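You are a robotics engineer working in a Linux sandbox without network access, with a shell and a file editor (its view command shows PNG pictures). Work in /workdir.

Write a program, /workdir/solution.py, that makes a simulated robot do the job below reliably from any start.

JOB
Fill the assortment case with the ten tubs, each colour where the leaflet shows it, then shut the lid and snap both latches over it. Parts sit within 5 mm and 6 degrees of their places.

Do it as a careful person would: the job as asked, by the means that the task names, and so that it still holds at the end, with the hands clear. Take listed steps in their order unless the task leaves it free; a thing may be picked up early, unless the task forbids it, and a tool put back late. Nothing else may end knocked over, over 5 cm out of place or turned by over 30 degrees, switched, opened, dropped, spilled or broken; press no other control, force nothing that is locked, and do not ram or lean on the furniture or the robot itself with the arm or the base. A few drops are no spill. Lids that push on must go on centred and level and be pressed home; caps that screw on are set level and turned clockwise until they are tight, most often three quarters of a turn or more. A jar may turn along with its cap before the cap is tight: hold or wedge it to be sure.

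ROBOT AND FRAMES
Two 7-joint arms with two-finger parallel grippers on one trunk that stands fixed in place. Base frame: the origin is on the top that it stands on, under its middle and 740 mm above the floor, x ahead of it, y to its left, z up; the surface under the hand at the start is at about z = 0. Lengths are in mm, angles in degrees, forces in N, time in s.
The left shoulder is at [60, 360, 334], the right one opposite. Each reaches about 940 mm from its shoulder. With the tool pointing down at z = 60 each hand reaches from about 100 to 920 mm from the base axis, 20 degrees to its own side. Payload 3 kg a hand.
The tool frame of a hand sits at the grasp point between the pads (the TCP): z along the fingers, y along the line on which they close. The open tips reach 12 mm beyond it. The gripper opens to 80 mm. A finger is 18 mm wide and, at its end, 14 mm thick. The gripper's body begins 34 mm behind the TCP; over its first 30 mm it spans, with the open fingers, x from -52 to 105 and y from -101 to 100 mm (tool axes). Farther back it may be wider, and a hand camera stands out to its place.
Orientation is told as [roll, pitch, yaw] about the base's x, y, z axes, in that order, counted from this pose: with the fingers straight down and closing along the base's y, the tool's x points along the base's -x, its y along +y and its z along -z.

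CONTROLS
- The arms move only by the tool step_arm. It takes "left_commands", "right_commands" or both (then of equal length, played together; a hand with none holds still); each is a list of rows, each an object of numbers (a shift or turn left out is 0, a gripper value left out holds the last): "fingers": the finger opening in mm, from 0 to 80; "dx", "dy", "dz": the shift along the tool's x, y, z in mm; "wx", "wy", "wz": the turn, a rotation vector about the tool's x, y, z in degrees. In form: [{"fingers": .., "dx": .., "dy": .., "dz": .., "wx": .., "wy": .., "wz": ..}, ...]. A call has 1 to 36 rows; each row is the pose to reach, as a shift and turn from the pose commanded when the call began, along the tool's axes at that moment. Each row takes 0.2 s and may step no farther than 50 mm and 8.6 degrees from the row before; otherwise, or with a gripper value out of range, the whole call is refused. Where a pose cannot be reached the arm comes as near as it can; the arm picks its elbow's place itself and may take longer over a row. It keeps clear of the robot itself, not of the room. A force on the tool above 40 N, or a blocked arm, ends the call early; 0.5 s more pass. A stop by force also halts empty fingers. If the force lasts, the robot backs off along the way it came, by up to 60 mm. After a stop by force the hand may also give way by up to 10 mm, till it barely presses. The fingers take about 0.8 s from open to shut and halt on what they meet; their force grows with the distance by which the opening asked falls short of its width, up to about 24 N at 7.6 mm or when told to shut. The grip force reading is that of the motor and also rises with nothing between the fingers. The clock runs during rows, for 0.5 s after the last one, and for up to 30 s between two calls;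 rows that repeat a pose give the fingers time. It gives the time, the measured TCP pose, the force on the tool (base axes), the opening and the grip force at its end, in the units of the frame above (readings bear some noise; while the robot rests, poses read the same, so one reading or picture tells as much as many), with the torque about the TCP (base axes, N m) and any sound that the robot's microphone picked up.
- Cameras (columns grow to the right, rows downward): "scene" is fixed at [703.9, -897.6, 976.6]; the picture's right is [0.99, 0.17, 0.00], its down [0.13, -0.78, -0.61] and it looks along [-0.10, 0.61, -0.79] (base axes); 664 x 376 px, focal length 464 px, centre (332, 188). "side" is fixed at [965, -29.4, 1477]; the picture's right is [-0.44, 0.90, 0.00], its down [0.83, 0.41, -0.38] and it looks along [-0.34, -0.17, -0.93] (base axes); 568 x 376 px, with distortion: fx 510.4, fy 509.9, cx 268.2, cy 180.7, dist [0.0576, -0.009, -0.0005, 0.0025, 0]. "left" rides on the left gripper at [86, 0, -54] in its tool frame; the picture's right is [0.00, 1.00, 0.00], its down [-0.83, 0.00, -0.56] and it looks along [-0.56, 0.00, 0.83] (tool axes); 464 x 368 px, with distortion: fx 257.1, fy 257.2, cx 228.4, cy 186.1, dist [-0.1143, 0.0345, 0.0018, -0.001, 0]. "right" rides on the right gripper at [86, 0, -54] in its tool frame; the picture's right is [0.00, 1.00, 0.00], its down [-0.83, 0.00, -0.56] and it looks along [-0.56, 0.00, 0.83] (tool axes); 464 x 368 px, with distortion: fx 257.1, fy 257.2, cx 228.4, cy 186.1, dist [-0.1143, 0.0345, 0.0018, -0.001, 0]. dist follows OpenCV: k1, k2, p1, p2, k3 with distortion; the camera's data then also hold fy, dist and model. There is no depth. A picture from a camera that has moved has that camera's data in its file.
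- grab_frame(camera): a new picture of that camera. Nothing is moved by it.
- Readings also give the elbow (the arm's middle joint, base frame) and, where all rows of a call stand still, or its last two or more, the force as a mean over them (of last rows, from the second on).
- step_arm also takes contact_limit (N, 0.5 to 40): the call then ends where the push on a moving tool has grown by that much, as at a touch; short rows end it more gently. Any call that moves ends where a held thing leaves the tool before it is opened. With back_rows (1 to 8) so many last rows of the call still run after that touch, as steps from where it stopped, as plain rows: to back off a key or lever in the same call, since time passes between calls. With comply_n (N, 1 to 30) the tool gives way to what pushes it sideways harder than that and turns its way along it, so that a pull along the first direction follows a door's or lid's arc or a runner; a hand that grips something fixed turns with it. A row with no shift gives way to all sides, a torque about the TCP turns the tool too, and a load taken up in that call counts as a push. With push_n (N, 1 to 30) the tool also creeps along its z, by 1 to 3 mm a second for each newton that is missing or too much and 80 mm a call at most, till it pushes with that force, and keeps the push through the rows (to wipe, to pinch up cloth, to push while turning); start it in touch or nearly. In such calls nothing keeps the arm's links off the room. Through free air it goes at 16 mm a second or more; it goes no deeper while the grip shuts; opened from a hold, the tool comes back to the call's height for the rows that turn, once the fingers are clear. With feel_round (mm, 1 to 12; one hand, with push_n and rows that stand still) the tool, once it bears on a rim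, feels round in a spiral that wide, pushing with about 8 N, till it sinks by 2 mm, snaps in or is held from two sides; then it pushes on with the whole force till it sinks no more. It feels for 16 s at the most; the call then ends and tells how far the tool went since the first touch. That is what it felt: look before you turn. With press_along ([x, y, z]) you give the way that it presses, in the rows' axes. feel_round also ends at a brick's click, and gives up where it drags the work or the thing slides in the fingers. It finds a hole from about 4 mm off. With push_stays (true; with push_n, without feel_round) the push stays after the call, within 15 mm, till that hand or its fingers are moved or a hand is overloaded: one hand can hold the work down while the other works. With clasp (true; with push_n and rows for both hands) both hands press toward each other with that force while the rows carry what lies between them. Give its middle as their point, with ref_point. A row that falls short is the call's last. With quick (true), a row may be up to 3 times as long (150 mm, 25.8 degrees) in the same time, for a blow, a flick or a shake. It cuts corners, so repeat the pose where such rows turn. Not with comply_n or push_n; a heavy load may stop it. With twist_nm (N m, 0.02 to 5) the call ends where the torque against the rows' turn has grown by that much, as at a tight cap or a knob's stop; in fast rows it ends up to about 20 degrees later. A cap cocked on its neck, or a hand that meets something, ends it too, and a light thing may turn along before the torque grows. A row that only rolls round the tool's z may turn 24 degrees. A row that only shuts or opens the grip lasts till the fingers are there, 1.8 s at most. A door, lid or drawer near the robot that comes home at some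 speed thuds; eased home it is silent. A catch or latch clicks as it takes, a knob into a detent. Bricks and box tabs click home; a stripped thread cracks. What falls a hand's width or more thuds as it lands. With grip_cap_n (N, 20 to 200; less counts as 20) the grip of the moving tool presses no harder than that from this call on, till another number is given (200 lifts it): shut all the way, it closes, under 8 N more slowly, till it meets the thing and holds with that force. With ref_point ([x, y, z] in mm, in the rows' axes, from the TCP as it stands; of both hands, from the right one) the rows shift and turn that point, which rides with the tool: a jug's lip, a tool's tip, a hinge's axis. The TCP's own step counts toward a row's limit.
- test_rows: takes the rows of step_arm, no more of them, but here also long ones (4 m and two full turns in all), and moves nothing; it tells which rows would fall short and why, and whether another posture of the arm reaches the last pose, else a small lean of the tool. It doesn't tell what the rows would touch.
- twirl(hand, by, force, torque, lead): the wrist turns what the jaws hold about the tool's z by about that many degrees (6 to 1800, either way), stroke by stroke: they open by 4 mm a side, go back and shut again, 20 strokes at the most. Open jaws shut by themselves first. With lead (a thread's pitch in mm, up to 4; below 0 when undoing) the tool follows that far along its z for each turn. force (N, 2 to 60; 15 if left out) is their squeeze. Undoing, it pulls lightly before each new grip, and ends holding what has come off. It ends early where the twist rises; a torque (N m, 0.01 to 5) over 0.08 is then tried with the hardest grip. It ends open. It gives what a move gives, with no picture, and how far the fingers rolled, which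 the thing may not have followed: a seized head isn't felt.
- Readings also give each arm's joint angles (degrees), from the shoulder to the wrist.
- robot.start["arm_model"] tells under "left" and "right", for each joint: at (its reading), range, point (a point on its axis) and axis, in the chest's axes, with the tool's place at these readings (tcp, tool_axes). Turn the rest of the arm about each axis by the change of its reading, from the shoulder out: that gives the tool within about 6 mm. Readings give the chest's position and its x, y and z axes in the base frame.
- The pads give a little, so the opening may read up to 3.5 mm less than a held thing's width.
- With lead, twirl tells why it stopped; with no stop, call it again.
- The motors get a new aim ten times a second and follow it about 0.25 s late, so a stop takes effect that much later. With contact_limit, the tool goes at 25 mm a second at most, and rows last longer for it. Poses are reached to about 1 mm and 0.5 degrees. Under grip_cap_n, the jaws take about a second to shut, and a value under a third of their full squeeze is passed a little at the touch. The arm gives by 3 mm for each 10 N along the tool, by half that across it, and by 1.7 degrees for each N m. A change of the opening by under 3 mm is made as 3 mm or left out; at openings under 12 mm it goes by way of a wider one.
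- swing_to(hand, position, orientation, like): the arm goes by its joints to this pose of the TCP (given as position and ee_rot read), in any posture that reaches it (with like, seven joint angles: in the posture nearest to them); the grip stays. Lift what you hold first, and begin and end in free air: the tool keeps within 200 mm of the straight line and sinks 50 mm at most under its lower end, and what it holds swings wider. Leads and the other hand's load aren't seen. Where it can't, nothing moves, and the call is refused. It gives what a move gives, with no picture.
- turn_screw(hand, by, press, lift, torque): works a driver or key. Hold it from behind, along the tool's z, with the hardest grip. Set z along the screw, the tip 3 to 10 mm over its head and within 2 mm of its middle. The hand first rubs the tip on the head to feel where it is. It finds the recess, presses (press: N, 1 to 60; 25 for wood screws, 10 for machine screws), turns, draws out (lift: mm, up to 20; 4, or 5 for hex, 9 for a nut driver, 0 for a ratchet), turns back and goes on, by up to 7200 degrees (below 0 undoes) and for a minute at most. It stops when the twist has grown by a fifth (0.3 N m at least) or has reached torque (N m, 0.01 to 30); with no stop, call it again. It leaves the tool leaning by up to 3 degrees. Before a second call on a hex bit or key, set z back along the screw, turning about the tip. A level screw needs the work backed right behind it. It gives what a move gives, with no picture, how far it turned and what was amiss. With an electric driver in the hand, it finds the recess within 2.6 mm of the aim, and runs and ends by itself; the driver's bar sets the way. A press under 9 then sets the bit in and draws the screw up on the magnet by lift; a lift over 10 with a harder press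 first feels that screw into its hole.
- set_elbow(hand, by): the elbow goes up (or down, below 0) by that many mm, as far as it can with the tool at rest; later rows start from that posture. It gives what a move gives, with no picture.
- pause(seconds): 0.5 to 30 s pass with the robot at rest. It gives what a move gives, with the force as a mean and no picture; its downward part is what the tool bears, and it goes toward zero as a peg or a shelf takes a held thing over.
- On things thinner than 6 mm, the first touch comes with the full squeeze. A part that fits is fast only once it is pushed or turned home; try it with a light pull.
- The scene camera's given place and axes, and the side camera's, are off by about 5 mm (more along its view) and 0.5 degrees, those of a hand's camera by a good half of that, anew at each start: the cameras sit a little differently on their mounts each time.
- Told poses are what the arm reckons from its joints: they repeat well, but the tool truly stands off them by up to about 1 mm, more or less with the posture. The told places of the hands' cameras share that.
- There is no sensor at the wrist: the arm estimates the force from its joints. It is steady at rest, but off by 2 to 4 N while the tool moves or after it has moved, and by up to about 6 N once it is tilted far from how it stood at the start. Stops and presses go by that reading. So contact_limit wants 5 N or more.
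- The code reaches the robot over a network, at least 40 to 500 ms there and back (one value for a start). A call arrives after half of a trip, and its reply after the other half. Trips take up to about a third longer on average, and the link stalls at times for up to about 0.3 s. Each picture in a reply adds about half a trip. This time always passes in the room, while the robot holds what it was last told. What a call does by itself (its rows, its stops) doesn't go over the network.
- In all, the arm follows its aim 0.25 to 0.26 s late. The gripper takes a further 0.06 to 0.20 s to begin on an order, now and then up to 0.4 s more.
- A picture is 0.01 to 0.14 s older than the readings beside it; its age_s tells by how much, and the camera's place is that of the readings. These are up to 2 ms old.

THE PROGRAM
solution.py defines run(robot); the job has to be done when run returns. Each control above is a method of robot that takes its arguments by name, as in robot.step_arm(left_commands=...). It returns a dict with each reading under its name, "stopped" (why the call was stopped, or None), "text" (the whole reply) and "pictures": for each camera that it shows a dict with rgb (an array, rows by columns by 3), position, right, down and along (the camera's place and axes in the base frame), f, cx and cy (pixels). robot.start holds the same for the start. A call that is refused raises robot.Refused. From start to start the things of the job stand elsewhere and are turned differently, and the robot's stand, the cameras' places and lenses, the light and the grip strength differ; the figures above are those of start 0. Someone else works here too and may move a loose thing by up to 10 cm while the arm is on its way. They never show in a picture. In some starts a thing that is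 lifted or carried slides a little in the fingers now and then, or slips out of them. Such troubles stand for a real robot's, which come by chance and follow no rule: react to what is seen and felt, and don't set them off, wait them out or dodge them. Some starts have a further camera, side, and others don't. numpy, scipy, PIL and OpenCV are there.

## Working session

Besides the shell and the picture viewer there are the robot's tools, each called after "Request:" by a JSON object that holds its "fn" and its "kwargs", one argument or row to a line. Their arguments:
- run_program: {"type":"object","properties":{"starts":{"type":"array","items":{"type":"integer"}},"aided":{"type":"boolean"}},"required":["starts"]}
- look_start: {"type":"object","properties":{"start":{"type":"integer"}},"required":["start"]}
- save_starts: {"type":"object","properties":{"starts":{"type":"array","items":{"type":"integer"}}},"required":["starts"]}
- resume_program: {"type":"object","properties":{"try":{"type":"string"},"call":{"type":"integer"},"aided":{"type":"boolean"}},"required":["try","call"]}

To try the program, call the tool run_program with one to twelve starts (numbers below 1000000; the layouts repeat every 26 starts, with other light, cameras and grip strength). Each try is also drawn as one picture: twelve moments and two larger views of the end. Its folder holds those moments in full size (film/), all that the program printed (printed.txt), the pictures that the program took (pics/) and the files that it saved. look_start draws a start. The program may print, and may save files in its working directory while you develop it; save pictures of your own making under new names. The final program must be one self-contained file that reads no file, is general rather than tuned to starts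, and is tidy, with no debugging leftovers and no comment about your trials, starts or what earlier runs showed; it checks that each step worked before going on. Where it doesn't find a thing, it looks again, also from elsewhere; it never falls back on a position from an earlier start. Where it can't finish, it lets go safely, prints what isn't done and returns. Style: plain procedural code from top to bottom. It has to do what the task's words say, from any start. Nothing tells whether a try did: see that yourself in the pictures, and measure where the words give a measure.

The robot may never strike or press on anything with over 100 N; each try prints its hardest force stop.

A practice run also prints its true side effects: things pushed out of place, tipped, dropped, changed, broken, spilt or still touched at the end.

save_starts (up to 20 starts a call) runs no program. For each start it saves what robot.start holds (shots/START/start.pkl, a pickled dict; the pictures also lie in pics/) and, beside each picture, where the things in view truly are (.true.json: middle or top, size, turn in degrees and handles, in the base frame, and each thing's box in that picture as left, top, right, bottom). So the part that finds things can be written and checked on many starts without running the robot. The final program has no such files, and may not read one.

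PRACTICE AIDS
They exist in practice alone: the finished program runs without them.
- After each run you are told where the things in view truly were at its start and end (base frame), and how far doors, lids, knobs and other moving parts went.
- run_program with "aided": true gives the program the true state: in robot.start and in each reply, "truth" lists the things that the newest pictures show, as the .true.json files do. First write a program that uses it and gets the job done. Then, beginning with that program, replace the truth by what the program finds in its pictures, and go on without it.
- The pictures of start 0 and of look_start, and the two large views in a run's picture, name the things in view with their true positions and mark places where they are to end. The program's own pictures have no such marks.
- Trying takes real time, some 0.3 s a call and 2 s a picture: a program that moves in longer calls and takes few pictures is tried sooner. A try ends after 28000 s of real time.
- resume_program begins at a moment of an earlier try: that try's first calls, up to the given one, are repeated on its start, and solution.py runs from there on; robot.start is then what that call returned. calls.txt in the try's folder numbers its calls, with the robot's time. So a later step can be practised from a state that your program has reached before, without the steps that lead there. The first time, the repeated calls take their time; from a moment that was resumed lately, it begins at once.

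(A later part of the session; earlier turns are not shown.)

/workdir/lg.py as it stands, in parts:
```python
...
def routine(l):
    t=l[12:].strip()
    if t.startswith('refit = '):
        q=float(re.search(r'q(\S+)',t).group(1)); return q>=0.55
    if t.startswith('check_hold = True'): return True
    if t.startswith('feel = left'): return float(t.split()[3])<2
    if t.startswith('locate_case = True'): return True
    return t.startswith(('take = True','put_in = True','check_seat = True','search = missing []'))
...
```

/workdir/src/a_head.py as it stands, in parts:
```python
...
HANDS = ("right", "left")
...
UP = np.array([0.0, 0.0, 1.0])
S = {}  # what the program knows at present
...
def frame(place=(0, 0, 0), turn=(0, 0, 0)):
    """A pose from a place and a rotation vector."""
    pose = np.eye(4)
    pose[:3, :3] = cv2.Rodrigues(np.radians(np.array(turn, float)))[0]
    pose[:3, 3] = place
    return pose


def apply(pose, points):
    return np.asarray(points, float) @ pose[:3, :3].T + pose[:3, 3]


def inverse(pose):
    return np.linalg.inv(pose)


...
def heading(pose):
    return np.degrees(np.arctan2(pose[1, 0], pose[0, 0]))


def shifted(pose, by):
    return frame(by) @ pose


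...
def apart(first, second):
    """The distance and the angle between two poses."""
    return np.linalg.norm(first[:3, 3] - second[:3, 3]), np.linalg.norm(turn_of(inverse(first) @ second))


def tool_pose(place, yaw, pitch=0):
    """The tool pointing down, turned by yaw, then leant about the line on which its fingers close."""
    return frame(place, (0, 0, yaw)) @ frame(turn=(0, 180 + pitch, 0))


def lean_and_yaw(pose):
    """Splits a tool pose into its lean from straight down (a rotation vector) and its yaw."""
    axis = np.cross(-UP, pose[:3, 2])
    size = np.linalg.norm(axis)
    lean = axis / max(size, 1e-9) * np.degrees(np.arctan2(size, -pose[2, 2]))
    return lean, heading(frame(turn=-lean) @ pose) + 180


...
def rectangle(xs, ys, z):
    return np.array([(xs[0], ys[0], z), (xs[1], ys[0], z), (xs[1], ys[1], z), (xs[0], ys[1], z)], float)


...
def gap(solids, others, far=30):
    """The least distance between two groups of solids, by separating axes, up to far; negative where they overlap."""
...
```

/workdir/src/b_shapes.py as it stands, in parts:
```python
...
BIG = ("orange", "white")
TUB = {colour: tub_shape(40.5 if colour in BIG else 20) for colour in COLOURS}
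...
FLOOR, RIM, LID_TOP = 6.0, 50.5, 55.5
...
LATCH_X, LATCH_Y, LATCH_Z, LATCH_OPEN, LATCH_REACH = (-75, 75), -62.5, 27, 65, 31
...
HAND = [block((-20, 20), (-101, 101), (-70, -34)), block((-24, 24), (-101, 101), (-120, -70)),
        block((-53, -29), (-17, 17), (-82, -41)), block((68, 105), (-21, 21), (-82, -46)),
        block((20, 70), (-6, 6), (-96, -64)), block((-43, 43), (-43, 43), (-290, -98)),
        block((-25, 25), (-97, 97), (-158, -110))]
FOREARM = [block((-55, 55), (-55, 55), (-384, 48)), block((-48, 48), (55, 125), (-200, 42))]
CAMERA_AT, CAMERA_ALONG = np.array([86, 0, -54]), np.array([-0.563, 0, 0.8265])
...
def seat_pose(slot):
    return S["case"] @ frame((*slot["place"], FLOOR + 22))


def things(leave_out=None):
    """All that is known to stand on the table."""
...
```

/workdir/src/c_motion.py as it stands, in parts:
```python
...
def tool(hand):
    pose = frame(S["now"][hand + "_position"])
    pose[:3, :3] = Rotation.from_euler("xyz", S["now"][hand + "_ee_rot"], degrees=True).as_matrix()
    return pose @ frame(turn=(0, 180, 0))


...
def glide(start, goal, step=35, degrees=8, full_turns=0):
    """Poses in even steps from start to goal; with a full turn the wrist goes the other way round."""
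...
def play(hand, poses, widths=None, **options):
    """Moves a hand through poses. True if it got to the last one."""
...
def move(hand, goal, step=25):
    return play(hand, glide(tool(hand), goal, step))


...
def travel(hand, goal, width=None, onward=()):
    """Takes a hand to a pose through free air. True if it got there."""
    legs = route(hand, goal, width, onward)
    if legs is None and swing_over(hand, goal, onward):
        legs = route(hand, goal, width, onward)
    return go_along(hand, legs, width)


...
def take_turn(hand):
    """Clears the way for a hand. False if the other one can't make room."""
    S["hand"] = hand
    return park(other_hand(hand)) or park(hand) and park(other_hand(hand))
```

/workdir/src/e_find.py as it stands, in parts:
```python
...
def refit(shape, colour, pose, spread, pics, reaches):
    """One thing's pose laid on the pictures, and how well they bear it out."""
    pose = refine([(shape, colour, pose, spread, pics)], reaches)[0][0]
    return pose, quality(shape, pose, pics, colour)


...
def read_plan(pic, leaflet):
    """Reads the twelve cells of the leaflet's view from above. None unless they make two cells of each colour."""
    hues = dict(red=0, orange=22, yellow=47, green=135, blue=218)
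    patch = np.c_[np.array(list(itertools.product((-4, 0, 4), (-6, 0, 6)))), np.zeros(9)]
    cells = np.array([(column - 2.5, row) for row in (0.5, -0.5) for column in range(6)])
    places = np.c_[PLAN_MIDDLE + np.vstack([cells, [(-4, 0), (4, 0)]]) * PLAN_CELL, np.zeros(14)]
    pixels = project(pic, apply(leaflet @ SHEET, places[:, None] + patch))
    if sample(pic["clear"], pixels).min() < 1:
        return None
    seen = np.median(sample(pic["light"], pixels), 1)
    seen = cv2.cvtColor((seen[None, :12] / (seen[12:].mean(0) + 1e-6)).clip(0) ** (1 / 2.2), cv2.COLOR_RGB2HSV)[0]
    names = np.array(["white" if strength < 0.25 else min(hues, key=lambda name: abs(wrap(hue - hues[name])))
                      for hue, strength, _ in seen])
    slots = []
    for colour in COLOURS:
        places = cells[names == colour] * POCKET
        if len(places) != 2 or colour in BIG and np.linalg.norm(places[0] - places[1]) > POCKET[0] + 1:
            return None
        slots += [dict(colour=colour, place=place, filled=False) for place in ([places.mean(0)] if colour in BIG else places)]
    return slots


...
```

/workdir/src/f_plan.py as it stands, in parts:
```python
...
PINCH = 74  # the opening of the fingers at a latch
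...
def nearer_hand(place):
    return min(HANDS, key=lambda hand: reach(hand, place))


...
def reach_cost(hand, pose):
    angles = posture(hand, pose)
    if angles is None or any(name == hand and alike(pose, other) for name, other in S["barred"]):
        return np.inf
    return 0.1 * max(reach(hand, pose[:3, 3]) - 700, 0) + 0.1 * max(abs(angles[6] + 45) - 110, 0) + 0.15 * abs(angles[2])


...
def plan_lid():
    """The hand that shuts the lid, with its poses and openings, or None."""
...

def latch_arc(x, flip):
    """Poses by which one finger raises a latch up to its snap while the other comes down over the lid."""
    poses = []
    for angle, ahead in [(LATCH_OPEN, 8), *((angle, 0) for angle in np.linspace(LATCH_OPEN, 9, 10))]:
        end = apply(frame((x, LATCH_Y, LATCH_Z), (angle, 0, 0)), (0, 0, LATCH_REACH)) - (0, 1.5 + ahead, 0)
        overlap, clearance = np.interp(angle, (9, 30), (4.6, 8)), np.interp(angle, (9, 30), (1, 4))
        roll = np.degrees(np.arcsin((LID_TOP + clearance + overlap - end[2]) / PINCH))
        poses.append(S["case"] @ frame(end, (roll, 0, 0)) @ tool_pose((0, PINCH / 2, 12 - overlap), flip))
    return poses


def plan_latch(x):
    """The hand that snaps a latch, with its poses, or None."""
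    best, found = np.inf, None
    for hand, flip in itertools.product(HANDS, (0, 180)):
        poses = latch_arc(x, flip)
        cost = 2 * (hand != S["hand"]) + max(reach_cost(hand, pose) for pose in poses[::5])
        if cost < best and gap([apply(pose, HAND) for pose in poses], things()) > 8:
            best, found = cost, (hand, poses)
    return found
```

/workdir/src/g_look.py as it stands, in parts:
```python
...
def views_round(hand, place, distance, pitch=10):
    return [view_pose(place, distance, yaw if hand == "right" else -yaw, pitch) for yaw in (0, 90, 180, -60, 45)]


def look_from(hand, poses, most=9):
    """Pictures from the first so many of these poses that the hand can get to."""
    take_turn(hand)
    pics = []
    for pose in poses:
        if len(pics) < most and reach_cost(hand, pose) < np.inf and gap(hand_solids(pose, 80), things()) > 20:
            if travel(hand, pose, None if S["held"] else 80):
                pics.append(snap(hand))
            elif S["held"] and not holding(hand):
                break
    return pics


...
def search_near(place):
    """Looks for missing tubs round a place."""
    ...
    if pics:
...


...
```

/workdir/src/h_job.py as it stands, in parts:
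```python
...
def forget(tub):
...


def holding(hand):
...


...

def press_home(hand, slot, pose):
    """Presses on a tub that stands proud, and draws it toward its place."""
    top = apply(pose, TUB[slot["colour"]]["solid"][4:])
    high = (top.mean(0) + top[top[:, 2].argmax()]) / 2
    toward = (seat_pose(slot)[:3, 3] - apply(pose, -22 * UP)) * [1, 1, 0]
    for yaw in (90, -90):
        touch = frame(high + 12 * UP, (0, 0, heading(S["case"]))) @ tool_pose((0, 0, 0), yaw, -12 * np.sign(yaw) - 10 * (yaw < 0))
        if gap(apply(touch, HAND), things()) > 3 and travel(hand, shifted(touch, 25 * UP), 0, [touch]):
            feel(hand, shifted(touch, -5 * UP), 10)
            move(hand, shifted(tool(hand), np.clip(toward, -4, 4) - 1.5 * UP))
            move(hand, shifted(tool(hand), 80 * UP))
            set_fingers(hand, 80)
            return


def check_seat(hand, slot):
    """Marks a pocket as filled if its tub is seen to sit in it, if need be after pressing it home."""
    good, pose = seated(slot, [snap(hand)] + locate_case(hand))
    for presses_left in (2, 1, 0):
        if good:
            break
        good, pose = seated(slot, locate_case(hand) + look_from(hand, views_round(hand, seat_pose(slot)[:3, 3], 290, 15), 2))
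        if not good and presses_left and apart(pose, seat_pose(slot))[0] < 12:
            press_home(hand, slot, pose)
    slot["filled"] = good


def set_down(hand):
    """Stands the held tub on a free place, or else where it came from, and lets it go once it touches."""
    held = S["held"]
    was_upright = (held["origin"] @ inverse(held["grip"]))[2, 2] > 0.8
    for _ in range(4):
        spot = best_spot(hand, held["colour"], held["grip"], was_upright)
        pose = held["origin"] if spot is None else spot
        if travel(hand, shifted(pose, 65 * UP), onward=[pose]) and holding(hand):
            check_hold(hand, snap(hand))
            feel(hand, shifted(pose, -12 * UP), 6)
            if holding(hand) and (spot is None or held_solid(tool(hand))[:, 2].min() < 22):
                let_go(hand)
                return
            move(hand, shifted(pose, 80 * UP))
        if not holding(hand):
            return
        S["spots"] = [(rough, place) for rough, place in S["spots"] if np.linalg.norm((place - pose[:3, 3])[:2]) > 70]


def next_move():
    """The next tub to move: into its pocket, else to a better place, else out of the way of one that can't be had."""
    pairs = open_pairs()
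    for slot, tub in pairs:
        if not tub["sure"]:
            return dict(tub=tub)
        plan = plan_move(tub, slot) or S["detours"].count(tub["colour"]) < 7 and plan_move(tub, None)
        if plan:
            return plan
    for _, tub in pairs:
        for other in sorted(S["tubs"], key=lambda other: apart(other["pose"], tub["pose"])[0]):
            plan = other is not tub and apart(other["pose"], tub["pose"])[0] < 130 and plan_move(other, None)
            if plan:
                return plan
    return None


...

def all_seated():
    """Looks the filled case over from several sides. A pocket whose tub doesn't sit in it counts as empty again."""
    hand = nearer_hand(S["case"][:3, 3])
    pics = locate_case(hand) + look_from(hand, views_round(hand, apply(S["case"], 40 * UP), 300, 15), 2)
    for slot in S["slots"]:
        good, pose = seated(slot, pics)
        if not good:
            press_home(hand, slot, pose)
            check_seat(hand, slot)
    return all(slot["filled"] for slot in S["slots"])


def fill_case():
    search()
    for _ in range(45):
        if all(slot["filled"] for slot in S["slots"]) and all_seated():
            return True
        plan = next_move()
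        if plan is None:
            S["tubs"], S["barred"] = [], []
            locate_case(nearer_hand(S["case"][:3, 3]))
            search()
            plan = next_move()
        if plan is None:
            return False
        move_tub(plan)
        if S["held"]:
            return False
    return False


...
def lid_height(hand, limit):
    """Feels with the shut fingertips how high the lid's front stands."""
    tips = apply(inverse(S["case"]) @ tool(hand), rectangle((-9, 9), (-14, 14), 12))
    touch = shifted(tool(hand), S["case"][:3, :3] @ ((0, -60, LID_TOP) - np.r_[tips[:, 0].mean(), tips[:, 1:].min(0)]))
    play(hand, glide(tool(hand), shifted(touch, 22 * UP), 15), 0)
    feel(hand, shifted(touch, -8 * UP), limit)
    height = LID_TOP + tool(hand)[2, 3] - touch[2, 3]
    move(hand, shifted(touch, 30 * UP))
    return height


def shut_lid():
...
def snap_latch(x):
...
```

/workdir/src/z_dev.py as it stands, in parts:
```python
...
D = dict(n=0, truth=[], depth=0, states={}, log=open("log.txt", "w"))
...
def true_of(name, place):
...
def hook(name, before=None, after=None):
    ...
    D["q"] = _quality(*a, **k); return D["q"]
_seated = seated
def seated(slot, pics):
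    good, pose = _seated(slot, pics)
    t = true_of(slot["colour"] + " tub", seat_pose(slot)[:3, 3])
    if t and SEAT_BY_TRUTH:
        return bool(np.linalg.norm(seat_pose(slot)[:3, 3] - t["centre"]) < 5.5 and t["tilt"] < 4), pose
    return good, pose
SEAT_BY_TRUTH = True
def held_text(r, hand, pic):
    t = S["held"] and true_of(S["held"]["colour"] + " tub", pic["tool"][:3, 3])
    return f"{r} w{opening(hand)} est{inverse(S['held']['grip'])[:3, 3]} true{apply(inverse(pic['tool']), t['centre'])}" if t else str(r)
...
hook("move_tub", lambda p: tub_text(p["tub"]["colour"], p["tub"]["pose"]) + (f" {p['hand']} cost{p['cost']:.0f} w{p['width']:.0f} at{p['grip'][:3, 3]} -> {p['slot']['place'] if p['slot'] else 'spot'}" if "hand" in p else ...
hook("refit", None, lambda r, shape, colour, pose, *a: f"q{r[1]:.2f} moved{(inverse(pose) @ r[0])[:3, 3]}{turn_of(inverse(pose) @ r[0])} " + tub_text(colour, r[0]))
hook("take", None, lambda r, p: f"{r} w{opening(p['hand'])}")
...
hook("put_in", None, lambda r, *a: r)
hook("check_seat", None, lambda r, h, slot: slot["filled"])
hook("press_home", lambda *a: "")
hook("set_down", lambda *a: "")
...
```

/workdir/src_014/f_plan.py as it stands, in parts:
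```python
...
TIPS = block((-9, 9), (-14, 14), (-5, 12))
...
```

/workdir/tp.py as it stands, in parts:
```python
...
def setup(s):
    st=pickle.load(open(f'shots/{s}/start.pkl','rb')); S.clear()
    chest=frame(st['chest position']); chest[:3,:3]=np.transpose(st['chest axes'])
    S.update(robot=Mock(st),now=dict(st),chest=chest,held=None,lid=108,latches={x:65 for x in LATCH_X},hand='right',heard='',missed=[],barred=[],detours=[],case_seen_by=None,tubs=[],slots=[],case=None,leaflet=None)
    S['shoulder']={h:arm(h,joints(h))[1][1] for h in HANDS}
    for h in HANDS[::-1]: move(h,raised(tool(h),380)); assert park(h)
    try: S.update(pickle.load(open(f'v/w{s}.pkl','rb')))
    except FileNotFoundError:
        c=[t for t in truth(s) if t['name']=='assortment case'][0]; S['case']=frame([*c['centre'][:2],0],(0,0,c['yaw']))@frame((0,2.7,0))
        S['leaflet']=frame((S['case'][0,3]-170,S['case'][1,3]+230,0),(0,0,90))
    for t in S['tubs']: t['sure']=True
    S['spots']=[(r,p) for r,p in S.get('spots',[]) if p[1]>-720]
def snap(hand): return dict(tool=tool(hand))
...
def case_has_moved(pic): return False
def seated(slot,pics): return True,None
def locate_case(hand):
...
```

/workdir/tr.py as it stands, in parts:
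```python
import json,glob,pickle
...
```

View /workdir/v/a.png

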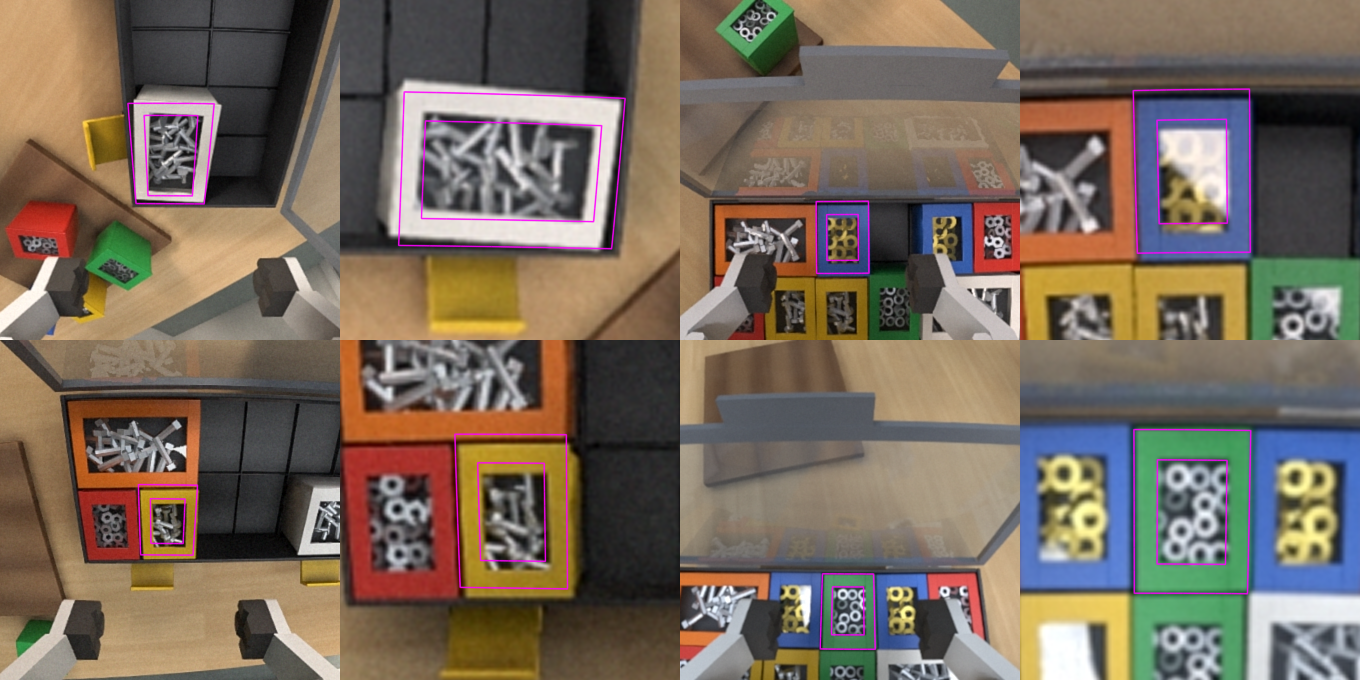

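```bash
cd /workdir && python3 - <<'E'
p='src/g_look.py'; s=open(p).read()
i=s.index('def seated(')
s=s[:i]+'''def seat_error(slot, pics):
    """How far a tub's top seems out of its place in a pocket, in mm or degrees (inf if it isn't seen), and its pose."""
    colour, seat = slot["colour"], seat_pose(slot)
    pose, merit = refit(TUB[colour]["top"], colour, seat, (3, 3, 2, 1.5, 1.5, 2), pics, (7, 4, 2, 2))
    distance, angle = apart(seat @ frame(22 * UP), pose @ frame(22 * UP))
    return max(distance, 0.8 * angle) if merit > 0.5 else np.inf, pose
'''
open(p,'w').write(s)
p='src/h_job.py'; s=open(p).read()
i=s.index('def press_home('); j=s.index('def set_down(')
s=s[:i]+'''def press_home(hand, slot, pose):
    """Presses on a tub with shut fingertips and draws it toward its place. True if its top then feels level with the rim."""
    top, home = apply(pose, 22 * UP), apply(seat_pose(slot), 22 * UP)
    toward = (home - top) * [1, 1, 0]
    way = toward / max(np.linalg.norm(toward), 1)
    for yaw, pitch in ((90, -12), (-90, 22), (90, -25), (-90, 35)):
        touch = frame(top - 4 * way, (0, 0, heading(S["case"]))) @ tool_pose((0, 0, 0), yaw, pitch)
        touch = shifted(touch, UP * (top[2] - apply(touch, TIPS)[:, 2].min()))
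        if gap(apply(touch, HAND), things()) > 3 and travel(hand, shifted(touch, 22 * UP), 0, [touch]):
            feel(hand, shifted(touch, -6 * UP), 7)
            move(hand, shifted(tool(hand), -3 * UP), 2)
            move(hand, shifted(tool(hand), np.clip(toward + way, -6, 6) - UP), 1)
            height = apply(tool(hand), TIPS)[:, 2].min()
            play(hand, glide(tool(hand), shifted(tool(hand), 80 * UP), 15), [0, 0, 80, 80, 80, 80])
            return height < RIM
    return False


def check_seat(hand, slot, pics):
    """Marks a pocket as filled if its tub is seen to sit well in it, or has been pressed home."""
    slot["checks"] += 1
    error, pose = seat_error(slot, pics + locate_case(hand))
    if error == np.inf:
        error, pose = seat_error(slot, look_from(hand, views_round(hand, seat_pose(slot)[:3, 3], 290, 15), 3))
    slot["filled"] = error < 2.9
    for _ in range(2):
        if not slot["filled"] and error < 14:
            level = press_home(hand, slot, pose)
            error, pose = seat_error(slot, [snap(hand)] + locate_case(hand))
            slot["filled"] = error < (4.8 if level else 2)


'''+s[j:]
s=s.replace('''                check_seat(hand, slot)
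        if holding(hand):''','''                check_seat(hand, slot, [snap(hand)])
        if holding(hand):''')
s=s.replace('''        good, pose = seated(slot, pics)
        if not good:
            press_home(hand, slot, pose)
            check_seat(hand, slot)
''','''        if seat_error(slot, pics)[0] > 4.2:
            check_seat(hand, slot, [])
''')
s=s.replace('''    for slot, tub in pairs:
        if not tub["sure"]:
            return dict(tub=tub)
''','''    for slot, tub in pairs:
        if not tub["sure"]:
            return dict(tub=tub)
''')
s=s.replace('''def all_seated():''','''def adopt_fallen():
    """Checks each empty pocket in which a tub of its colour is seen to stand, and looks again for what isn't seated there."""
    for slot, tub in itertools.product(S["slots"], S["tubs"]):
        in_place = tub["colour"] == slot["colour"] and apart(tub["pose"], seat_pose(slot))[0] < 10 and tub["pose"][2, 2] > 0.9
        if in_place and not slot["filled"] and slot["checks"] < 2:
            forget(tub)
            check_seat(nearer_hand(tub["pose"][:3, 3]), slot, [])
            if not slot["filled"]:
                search_near(tub["pose"][:3, 3])


def all_seated():''')
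s=s.replace('''    for _ in range(45):
        if all(''','''    for _ in range(45):
        adopt_fallen()
        if all(''')
s=s.replace('''        take_turn(hand)
        if not travel(hand, shifted(poses[0], 50 * UP), widths[0], poses):''','''        if not take_turn(hand) or not travel(hand, shifted(poses[0], 50 * UP), widths[0], poses):''')
s=s.replace('''    take_turn(hand)
    if not travel(hand, hover, plan["spread"], [planned, *carry]):''','''    if not take_turn(hand) or not travel(hand, hover, plan["spread"], [planned, *carry]):''')
s=s.replace('''tips = apply(inverse(S["case"]) @ tool(hand), rectangle((-9, 9), (-14, 14), 12))''','''tips = apply(inverse(S["case"]) @ tool(hand), TIPS)''')
open(p,'w').write(s)
p='src/b_shapes.py'; s=open(p).read()
s=s.replace('''FOREARM = [''','''TIPS = rectangle((-9, 9), (-14, 14), 12)  # of the shut fingers
FOREARM = [''')
open(p,'w').write(s)
p='src/e_find.py'; s=open(p).read()
s=s.replace('''        slots += [dict(colour=colour, place=place, filled=False) for place in ([places.mean(0)] if colour in BIG else places)]''','''        places = [places.mean(0)] if colour in BIG else places
        slots += [dict(colour=colour, place=place, filled=False, checks=0) for place in places]''')
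open(p,'w').write(s)
p='src/z_dev.py'; s=open(p).read()
i=s.index('_seated = seated'); j=s.index('def held_text')
s=s[:i]+'''def seat_text(r, slot, pics):
    t = true_of(slot["colour"] + " tub", seat_pose(slot)[:3, 3])
    c = true_of("assortment case", (0, 0, 0))
    true = f"true{apply(inverse(seat_pose(slot)), t['centre'])} z{t['centre'][2]:.0f} tilt{t['tilt']:.0f}" if t else ""
    return f"{r[0]:.1f} {slot['colour']} q{D['q']:.2f} top{apply(inverse(seat_pose(slot)) @ r[1], 22 * UP) - 22 * UP} {true}"
hook("seat_error", None, seat_text)
INJECT = 0
_release_for = release_for
def release_for(hand, slot):
    poses = _release_for(hand, slot)
    if poses and INJECT:
        rng = np.random.default_rng(int(slot["place"][0] + 500 + S["case"][0, 3] // 20) + slot["checks"] + D.get("tries", 0))
        a = rng.uniform(0, 2 * np.pi)
        poses = [shifted(p, INJECT * np.array([np.cos(a), np.sin(a), 0])) for p in poses]
    return poses
_locate_case = locate_case
def locate_case(hand):
    if S["held"]: D["tries"] = D.get("tries", 0) + 1
    return _locate_case(hand)
'''+s[j:]
s=s.replace('''lambda r, h, slot: slot["filled"])''','''lambda r, h, slot, pics: slot["filled"])''')
s=s.replace('''hook("press_home", lambda *a: "")''','''hook("press_home", None, lambda r, *a: r)''')
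s=s.replace('''"refit", None, lambda r, shape, colour, pose, *a: f"q''','''"refit", None, lambda r, shape, colour, pose, *a: None if "solid" not in shape else f"q''')
open(p,'w').write(s)
s=open('tp.py').read()
s=s.replace("def seated(slot,pics): return True,None","def seat_error(slot,pics): return 0,None").replace("    for t in S['tubs']: t['sure']=True","    for t in S['tubs']: t['sure']=True\n    for t in S['slots']: t['checks']=0")
open('tp.py','w').write(s)
s=open('lg.py').read()
s=s.replace("    if t.startswith('check_hold = True')","    if t.startswith('seat_error'): return float(t.split()[2])<2.9 and ('tilt0' in t or 'tilt' not in t)\n    if t.startswith('check_hold = True')")
open('lg.py','w').write(s)
E
cat > tq.py <<'E'
from tp import *
import tp
def feel(hand,goal,limit=8): move(hand,goal); return 0
def lid_height(hand,limit): return 55
def pinch_latch(hand,poses): return move(hand,poses[0]) and play(hand,poses[1:]) and move(hand,shifted(tool(hand),60*UP))
for s in eval(sys.argv[1]):
    t0=time.time(); setup(s); S['tubs']=[]
    for x in S['slots']: x['filled']=True
    p=plan_lid(); r=shut_lid(); print(s,p and (p[0][0],round(apart(p[1][-1],tool_pose((0,0,0),lean_and_yaw(p[1][-1])[1]))[1])),r,[snap_latch(x) for x in LATCH_X],len(S['barred']),'sw',S['robot'].swings,end=' | ')
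E
python3 tq.py 'range(26)'
```

```text
0 ('r', 40) False [False, False] 0 sw 0 | 1 ('r', 40) False [False, False] 0 sw 0 | 2 ('r', 40) False [False, False] 0 sw 0 | 3 ('l', 30) False [False, False] 0 sw 0 | 4 ('r', 40) False [False, False] 0 sw 0 | 5 ('r', 40) False [False, False] 0 sw 0 | 6 ('r', 40) False [False, False] 0 sw 0 | 7 ('r', 40) False [False, False] 0 sw 0 | 8 ('r', 40) False [False, False] 0 sw 0 | 9 ('l', 30) False [False, False] 0 sw 2 | 10 ('r', 40) False [False, False] 0 sw 0 | 11 ('r', 40) False [False, False] 0 sw 0 | 12 ('r', 40) False [False, False] 0 sw 0 | 13 ('l', 40) False [False, False] 0 sw 0 | 14 ('r', 40) False [False, False] 0 sw 0 | 15 ('r', 40) False [False, False] 0 sw 0 | 16 ('r', 40) False [False, False] 0 sw 0 | 17 ('r', 40) False [False, False] 0 sw 0 | 18 ('r', 40) False [False, False] 0 sw 0 | 19 ('l', 40) False [False, False] 0 sw 2 | 20 ('r', 40) False [False, False] 0 sw 0 | 21 ('r', 40) False [False, False] 0 sw 0 | 22 ('r', 40) False [False, False] 0 sw 0 | 23 ('r', 40) False [False, False] 0 sw 0 | 24 ('r', 40) False [False, False] 0 sw 0 | 25 ('r', 40) False [False, False] 0 sw 0 | 
```

```bash
cd /workdir && python3 - <<'E'
p='src/g_look.py'; s=open(p).read()
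s=s.replace('''    take_turn(hand)
    pics = []
    for pose in poses:
''','''    pics = []
    for pose in poses if take_turn(hand) else ():
''')
open(p,'w').write(s)
s=open('tq.py').read()
s=s.replace("for s in eval","tp.lid_height=lid_height; tp.pinch_latch=pinch_latch\nfor s in eval").replace("def feel(hand,goal,limit=8): move(hand,goal); return 0\n","")
open('tq.py','w').write(s)
E
python3 tq.py 'range(26)'; python3 tp.py '[0,2,3,4,6,7,8,9,11,12,14,15,17,19]'
```

```text
0 ('r', 40) True [True, True] 0 sw 0 | 1 ('r', 40) True [True, True] 0 sw 0 | 2 ('r', 40) True [True, True] 0 sw 0 | 3 ('l', 30) True [True, True] 0 sw 0 | 4 ('r', 40) True [True, True] 0 sw 0 | 5 ('r', 40) True [True, True] 0 sw 0 | 6 ('r', 40) True [True, True] 0 sw 0 | 7 ('r', 40) True [True, True] 0 sw 0 | 8 ('r', 40) True [True, True] 0 sw 0 | 9 ('l', 30) True [False, True] 0 sw 0 | 10 ('r', 40) True [True, True] 0 sw 0 | 11 ('r', 40) True [True, True] 0 sw 0 | 12 ('r', 40) True [True, True] 0 sw 0 | 13 ('l', 40) True [True, True] 0 sw 0 | 14 ('r', 40) True [True, True] 0 sw 0 | 15 ('r', 40) True [True, True] 0 sw 0 | 16 ('r', 40) True [True, True] 0 sw 0 | 17 ('r', 40) True [True, True] 0 sw 1 | 18 ('r', 40) True [True, True] 0 sw 0 | 19 ('l', 40) True [True, True] 0 sw 0 | 20 ('r', 40) True [True, True] 0 sw 0 | 21 ('r', 40) True [True, True] 0 sw 0 | 22 ('r', 40) True [True, True] 0 sw 0 | 23 ('r', 40) True [True, True] 0 sw 0 | 24 ('r', 40) True [True, True] 0 sw 0 | 25 ('r', 40) True [True, True] 0 sw 0 | 
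Still running in the background as job /tmp/bash_jobs.1000/f0e410270f46 (pid 6916).
```

```bash
cd /workdir && python3 - <<'E'
p='src/f_plan.py'; s=open(p).read()
s=s.replace('def latch_arc(x, flip):','def latch_arc(x, flip, pitch):')
s=s.replace('''    poses = []
    for angle, ahead in''','''    turn, poses = tool_pose((0, 0, 0), flip, pitch), []
    corner = min(apply(turn, TIPS * [1, 0, 1]), key=lambda point: point[2]) * [bool(pitch), 0, 1]
    for angle, ahead in''')
s=s.replace('''frame(end, (roll, 0, 0)) @ tool_pose((0, PINCH / 2, 12 - overlap), flip))''','''frame(end, (roll, 0, 0)) @ shifted(turn, (0, PINCH / 2, -overlap) - corner))''')
s=s.replace('''    for hand, flip in itertools.product(HANDS, (0, 180)):
        poses = latch_arc(x, flip)
        cost = 2 * (hand != S["hand"]) + max(''','''    for hand, flip, pitch in itertools.product(HANDS, (0, 180), (0, 15, -15, 28, -28)):
        poses = latch_arc(x, flip, pitch)
        cost = 2 * (hand != S["hand"]) + abs(pitch) + max(''')
open(p,'w').write(s)
E
python3 tq.py '[9,3,14,24]'; cat /tmp/bash_jobs.1000/f0e410270f46/stdout | tail -n +2; top -bn1 | head -12 | tail -6
```

```text
9 ('l', 30) True [False, True] 0 sw 0 | 3 ('l', 30) True [True, True] 0 sw 0 | 14 ('r', 40) True [True, True] 0 sw 0 | 24 ('r', 40) True [True, True] 0 sw 0 |   PID USER      PR  NI    VIRT    RES    SHR S  %CPU  %MEM     TIME+ COMMAND
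 6922 agent     20   0  478208  91568  46756 R  88.6   2.2   8:42.49 python3.13
 6946 agent     20   0    8484   5576   3320 R   4.9   0.1   0:00.01 top
    1 root      10 -10   66104  13836  10116 S   0.0   0.3   1:31.22 process_a+
    2 root      20   0       0      0      0 S   0.0   0.0   0:00.00 kthreadd
    3 root      20   0       0      0      0 S   0.0   0.0   0:00.00 pool_work+
```

```bash
cd /workdir && cat > a_.py <<'E'
from tp import *
setup(9); S['tubs']=[]; S['lid']=0; print(S['case'][:2,3],heading(S['case']),S['leaflet'][:2,3],heading(S['leaflet']))
for h,f,p in itertools.product(HANDS,(0,180),(0,15,-15,28,-28)):
    P=latch_arc(-75,f,p); print(h,f,p,[round(reach_cost(h,q),1) for q in P[::5]],round(gap([apply(q,HAND) for q in P],things()),1))
print(P[0][:3,3])
E
python3 a_.py; ls /tmp/bash_jobs.1000/f0e410270f46/
```

```text
[ 453.4 -216.7] -68.03123953305585 [292.8   0.8] 91.66510066265744
right 0 0 [inf, inf, np.float64(10.2)] -14.3
right 0 15 [np.float64(10.8), np.float64(10.9), np.float64(10.8)] -12.3
right 0 -15 [inf, inf, inf] -15.6
right 0 28 [np.float64(0.0), np.float64(0.0), np.float64(0.0)] -3.4
right 0 -28 [inf, inf, inf] -22.9
right 180 0 [np.float64(10.2), np.float64(10.2), np.float64(10.3)] -14.3
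right 180 15 [np.float64(0.0), np.float64(11.1), np.float64(0.0)] -15.6
right 180 -15 [np.float64(12.8), np.float64(11.5), np.float64(10.8)] -12.3
right 180 28 [inf, np.float64(11.1), np.float64(0.0)] -22.9
right 180 -28 [np.float64(4.4), np.float64(2.0), np.float64(0.0)] -5.5
left 0 0 [np.float64(8.8), np.float64(3.6), np.float64(0.0)] -14.3
left 0 15 [np.float64(8.0), np.float64(0.0), np.float64(0.0)] -12.3
left 0 -15 [inf, np.float64(9.0), np.float64(8.8)] -15.6
left 0 28 [np.float64(6.1), np.float64(0.0), np.float64(0.0)] -3.4
left 0 -28 [inf, np.float64(8.9), inf] -22.9
left 180 0 [np.float64(8.8), np.float64(3.7), np.float64(3.2)] -14.3
left 180 15 [inf, np.float64(9.0), np.float64(8.8)] -15.6
left 180 -15 [np.float64(8.0), np.float64(1.7), np.float64(3.0)] -12.3
left 180 28 [inf, np.float64(8.9), inf] -22.9
left 180 -28 [np.float64(6.1), np.float64(2.0), np.float64(3.0)] -5.5
[ 361.2 -170.5   61. ]
pid
stderr
stdout
waiter
```

```bash
cd /workdir && python3 - <<'E'
p='src/f_plan.py'; s=open(p).read()
i=s.index('def latch_arc(')
s=s[:i]+'''def latch_arc(x, flip, pitch, slant):
    """Poses by which one finger raises a latch up to its snap while the other comes down over the lid."""
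    turn, poses = tool_pose((0, 0, 0), flip, pitch), []
    corner = min(apply(turn, TIPS * [1, 0, 1]), key=lambda point: point[2]) * [bool(pitch), 0, 1]
    for angle, ahead in [(LATCH_OPEN, 8), *((angle, 0) for angle in np.linspace(LATCH_OPEN, 9, 10))]:
        end = apply(frame((x, LATCH_Y - 1.5 - ahead - 0.12 * abs(slant), LATCH_Z), (angle, 0, 0)), LATCH_REACH * UP)
        overlap, clearance = np.interp(angle, (9, 30), (4.6, 8)), np.interp(angle, (9, 30), (1, 4))
        roll = np.degrees(np.arcsin((LID_TOP + clearance + overlap - end[2]) / PINCH))
        pad = S["case"] @ frame(end, (0, 0, slant)) @ frame(turn=(roll, 0, 0))
        poses.append(pad @ shifted(turn, (0, PINCH / 2, -overlap) - corner))
    return poses


def plan_latch(x):
    """The hand that snaps a latch, with its poses, or None."""
    best, found = np.inf, None
    for slant, pitch, hand, flip in itertools.product((0, 24, -24), (0, 15, -15, 28, -28), HANDS, (0, 180)):
        poses, cost = latch_arc(x, flip, pitch, slant), abs(slant) + abs(pitch) + 2 * (hand != S["hand"])
        if cost < best and gap([apply(pose, HAND) for pose in poses], things()) > 7:
            cost += max(reach_cost(hand, pose) for pose in poses[::5])
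            if cost < best:
                best, found = cost, (hand, poses)
    return found
'''
open(p,'w').write(s)
E
cat > a_.py <<'E'
from tp import *
setup(9); S['tubs']=[]; S['lid']=0
for sl in (24,-24):
  for f,p in itertools.product((0,180),(0,15,-15,28,-28)):
    P=latch_arc(-75,f,p,sl); print(sl,f,p,[round(float(max(reach_cost(h,q) for q in P[::5])),1) for h in HANDS],round(gap([apply(q,HAND) for q in P],things()),1),end=' | ')
E
python3 a_.py; echo; python3 tq.py '[9,3,14,24]'; cat /tmp/bash_jobs.1000/f0e410270f46/stdout | tail -n +2
```

```text
24 0 0 [inf, 8.7] 2.5 | 24 0 15 [11.2, 7.7] 11.1 | 24 0 -15 [inf, inf] -4.7 | 24 0 28 [0.0, 0.0] 8.4 | 24 0 -28 [inf, inf] -31.3 | 24 180 0 [10.9, 8.7] 5.5 | 24 180 15 [10.9, inf] 0.3 | 24 180 -15 [13.5, 7.7] 11.1 | 24 180 28 [0.0, inf] -31.3 | 24 180 -28 [4.2, 1.4] -11.7 | -24 0 0 [inf, inf] -15.6 | -24 0 15 [inf, inf] -16.2 | -24 0 -15 [inf, 8.7] -14.7 | -24 0 28 [0.0, inf] -16.8 | -24 0 -28 [inf, inf] -13.8 | -24 180 0 [10.9, inf] -15.6 | -24 180 15 [inf, 10.4] -14.7 | -24 180 -15 [10.9, inf] -16.2 | -24 180 28 [inf, inf] -13.8 | -24 180 -28 [12.2, inf] -16.8 | 
9 ('l', 30) True [True, True] 1 sw 1 | 3 ('l', 30) True [True, True] 0 sw 0 | 14 ('r', 40) True [True, True] 0 sw 0 | 24 ('r', 40) True [True, True] 0 sw 0 | 2 yaw-175 10  => True 10 calls 152 sw 0 t49
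3 yaw-36 10  ora r c40 w55 in15 sw0/0 z155;  => True 10 calls 154 sw 0 t39
4 yaw97 10  red r c20 w55 spot[ 394. -670.]t0 sw1/1 z360;  => True 10 calls 155 sw 1 t35
6 yaw90 10  => True 10 calls 146 sw 0 t28
7 yaw176 10  gre l c20 w55 spot[670. 319.]t0 sw0/0 z129;  red r c42 w40 FAIL sw1/0 z0;  red r c32 w40 spot[390.  12.]t0 sw0/0 z270;  => True 10 calls 187 sw 2 t51
8 yaw157 9  => False 9 calls 138 sw 0 t41
9 yaw-68 10  ora r c43 w55 in17 sw0/0 z270;  => True 10 calls 165 sw 1 t49
11 yaw84 10  gre r c20 w55 spot[ 549. -439.]t0 sw0/0 z131;  gre l c23 w55 spot[578. 306.]t0 sw0/0 z130;  => True 10 calls 169 sw 0 t35
12 yaw90 10  gre r c11 w55 spot[500. 109.]t0 sw0/0 z190;  => True 10 calls 154 sw 0 t31
14 yaw86 10  blu r c9 w55 spot[470. 111.]t0 sw0/0 z142;  => True 10 calls 150 sw 0 t25
15 yaw15 10  gre r c65 w55 in32 sw0/0 z150;  gre l c38 w40 spot[485. 135.]t0 sw0/0 z140;  => True 10 calls 173 sw 0 t51
17 yaw1 10  ora r c36 w55 in13 sw0/0 z156;  blu l c2 w55 spot[500. 140.]t0 sw0/0 z150;  gre l c2 w55 spot[500. 140.]t0 sw0/0 z150;  => True 10 calls 172 sw 0 t50
19 yaw-47 10  ora r c37 w55 in15 sw0/0 z150;  => True 10 calls 155 sw 0 t45
```

```bash
cd /workdir && python3 - <<'E'
p='src/f_plan.py'; s=open(p).read()
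s=s.replace('''        if cost < best and gap([apply(pose, HAND) for pose in poses], things()) > 7:
            cost += max(reach_cost(hand, pose) for pose in poses[::5])
''','''        if cost < best and (room := gap([apply(pose, HAND) for pose in poses], things(), 12)) > 3:
            cost += 5 * (12 - room) + max(reach_cost(hand, pose) for pose in poses[::5])
''')
open(p,'w').write(s)
E
python3 tq.py '[9,0]'; cat src/*.py > solution.py; python3 -m pyflakes solution.py 2>&1 | head
```

```text
9 ('l', 30) True [True, True] 1 sw 1 | 0 ('r', 40) True [True, True] 0 sw 0 | 
python3.13: No module named pyflakes
```

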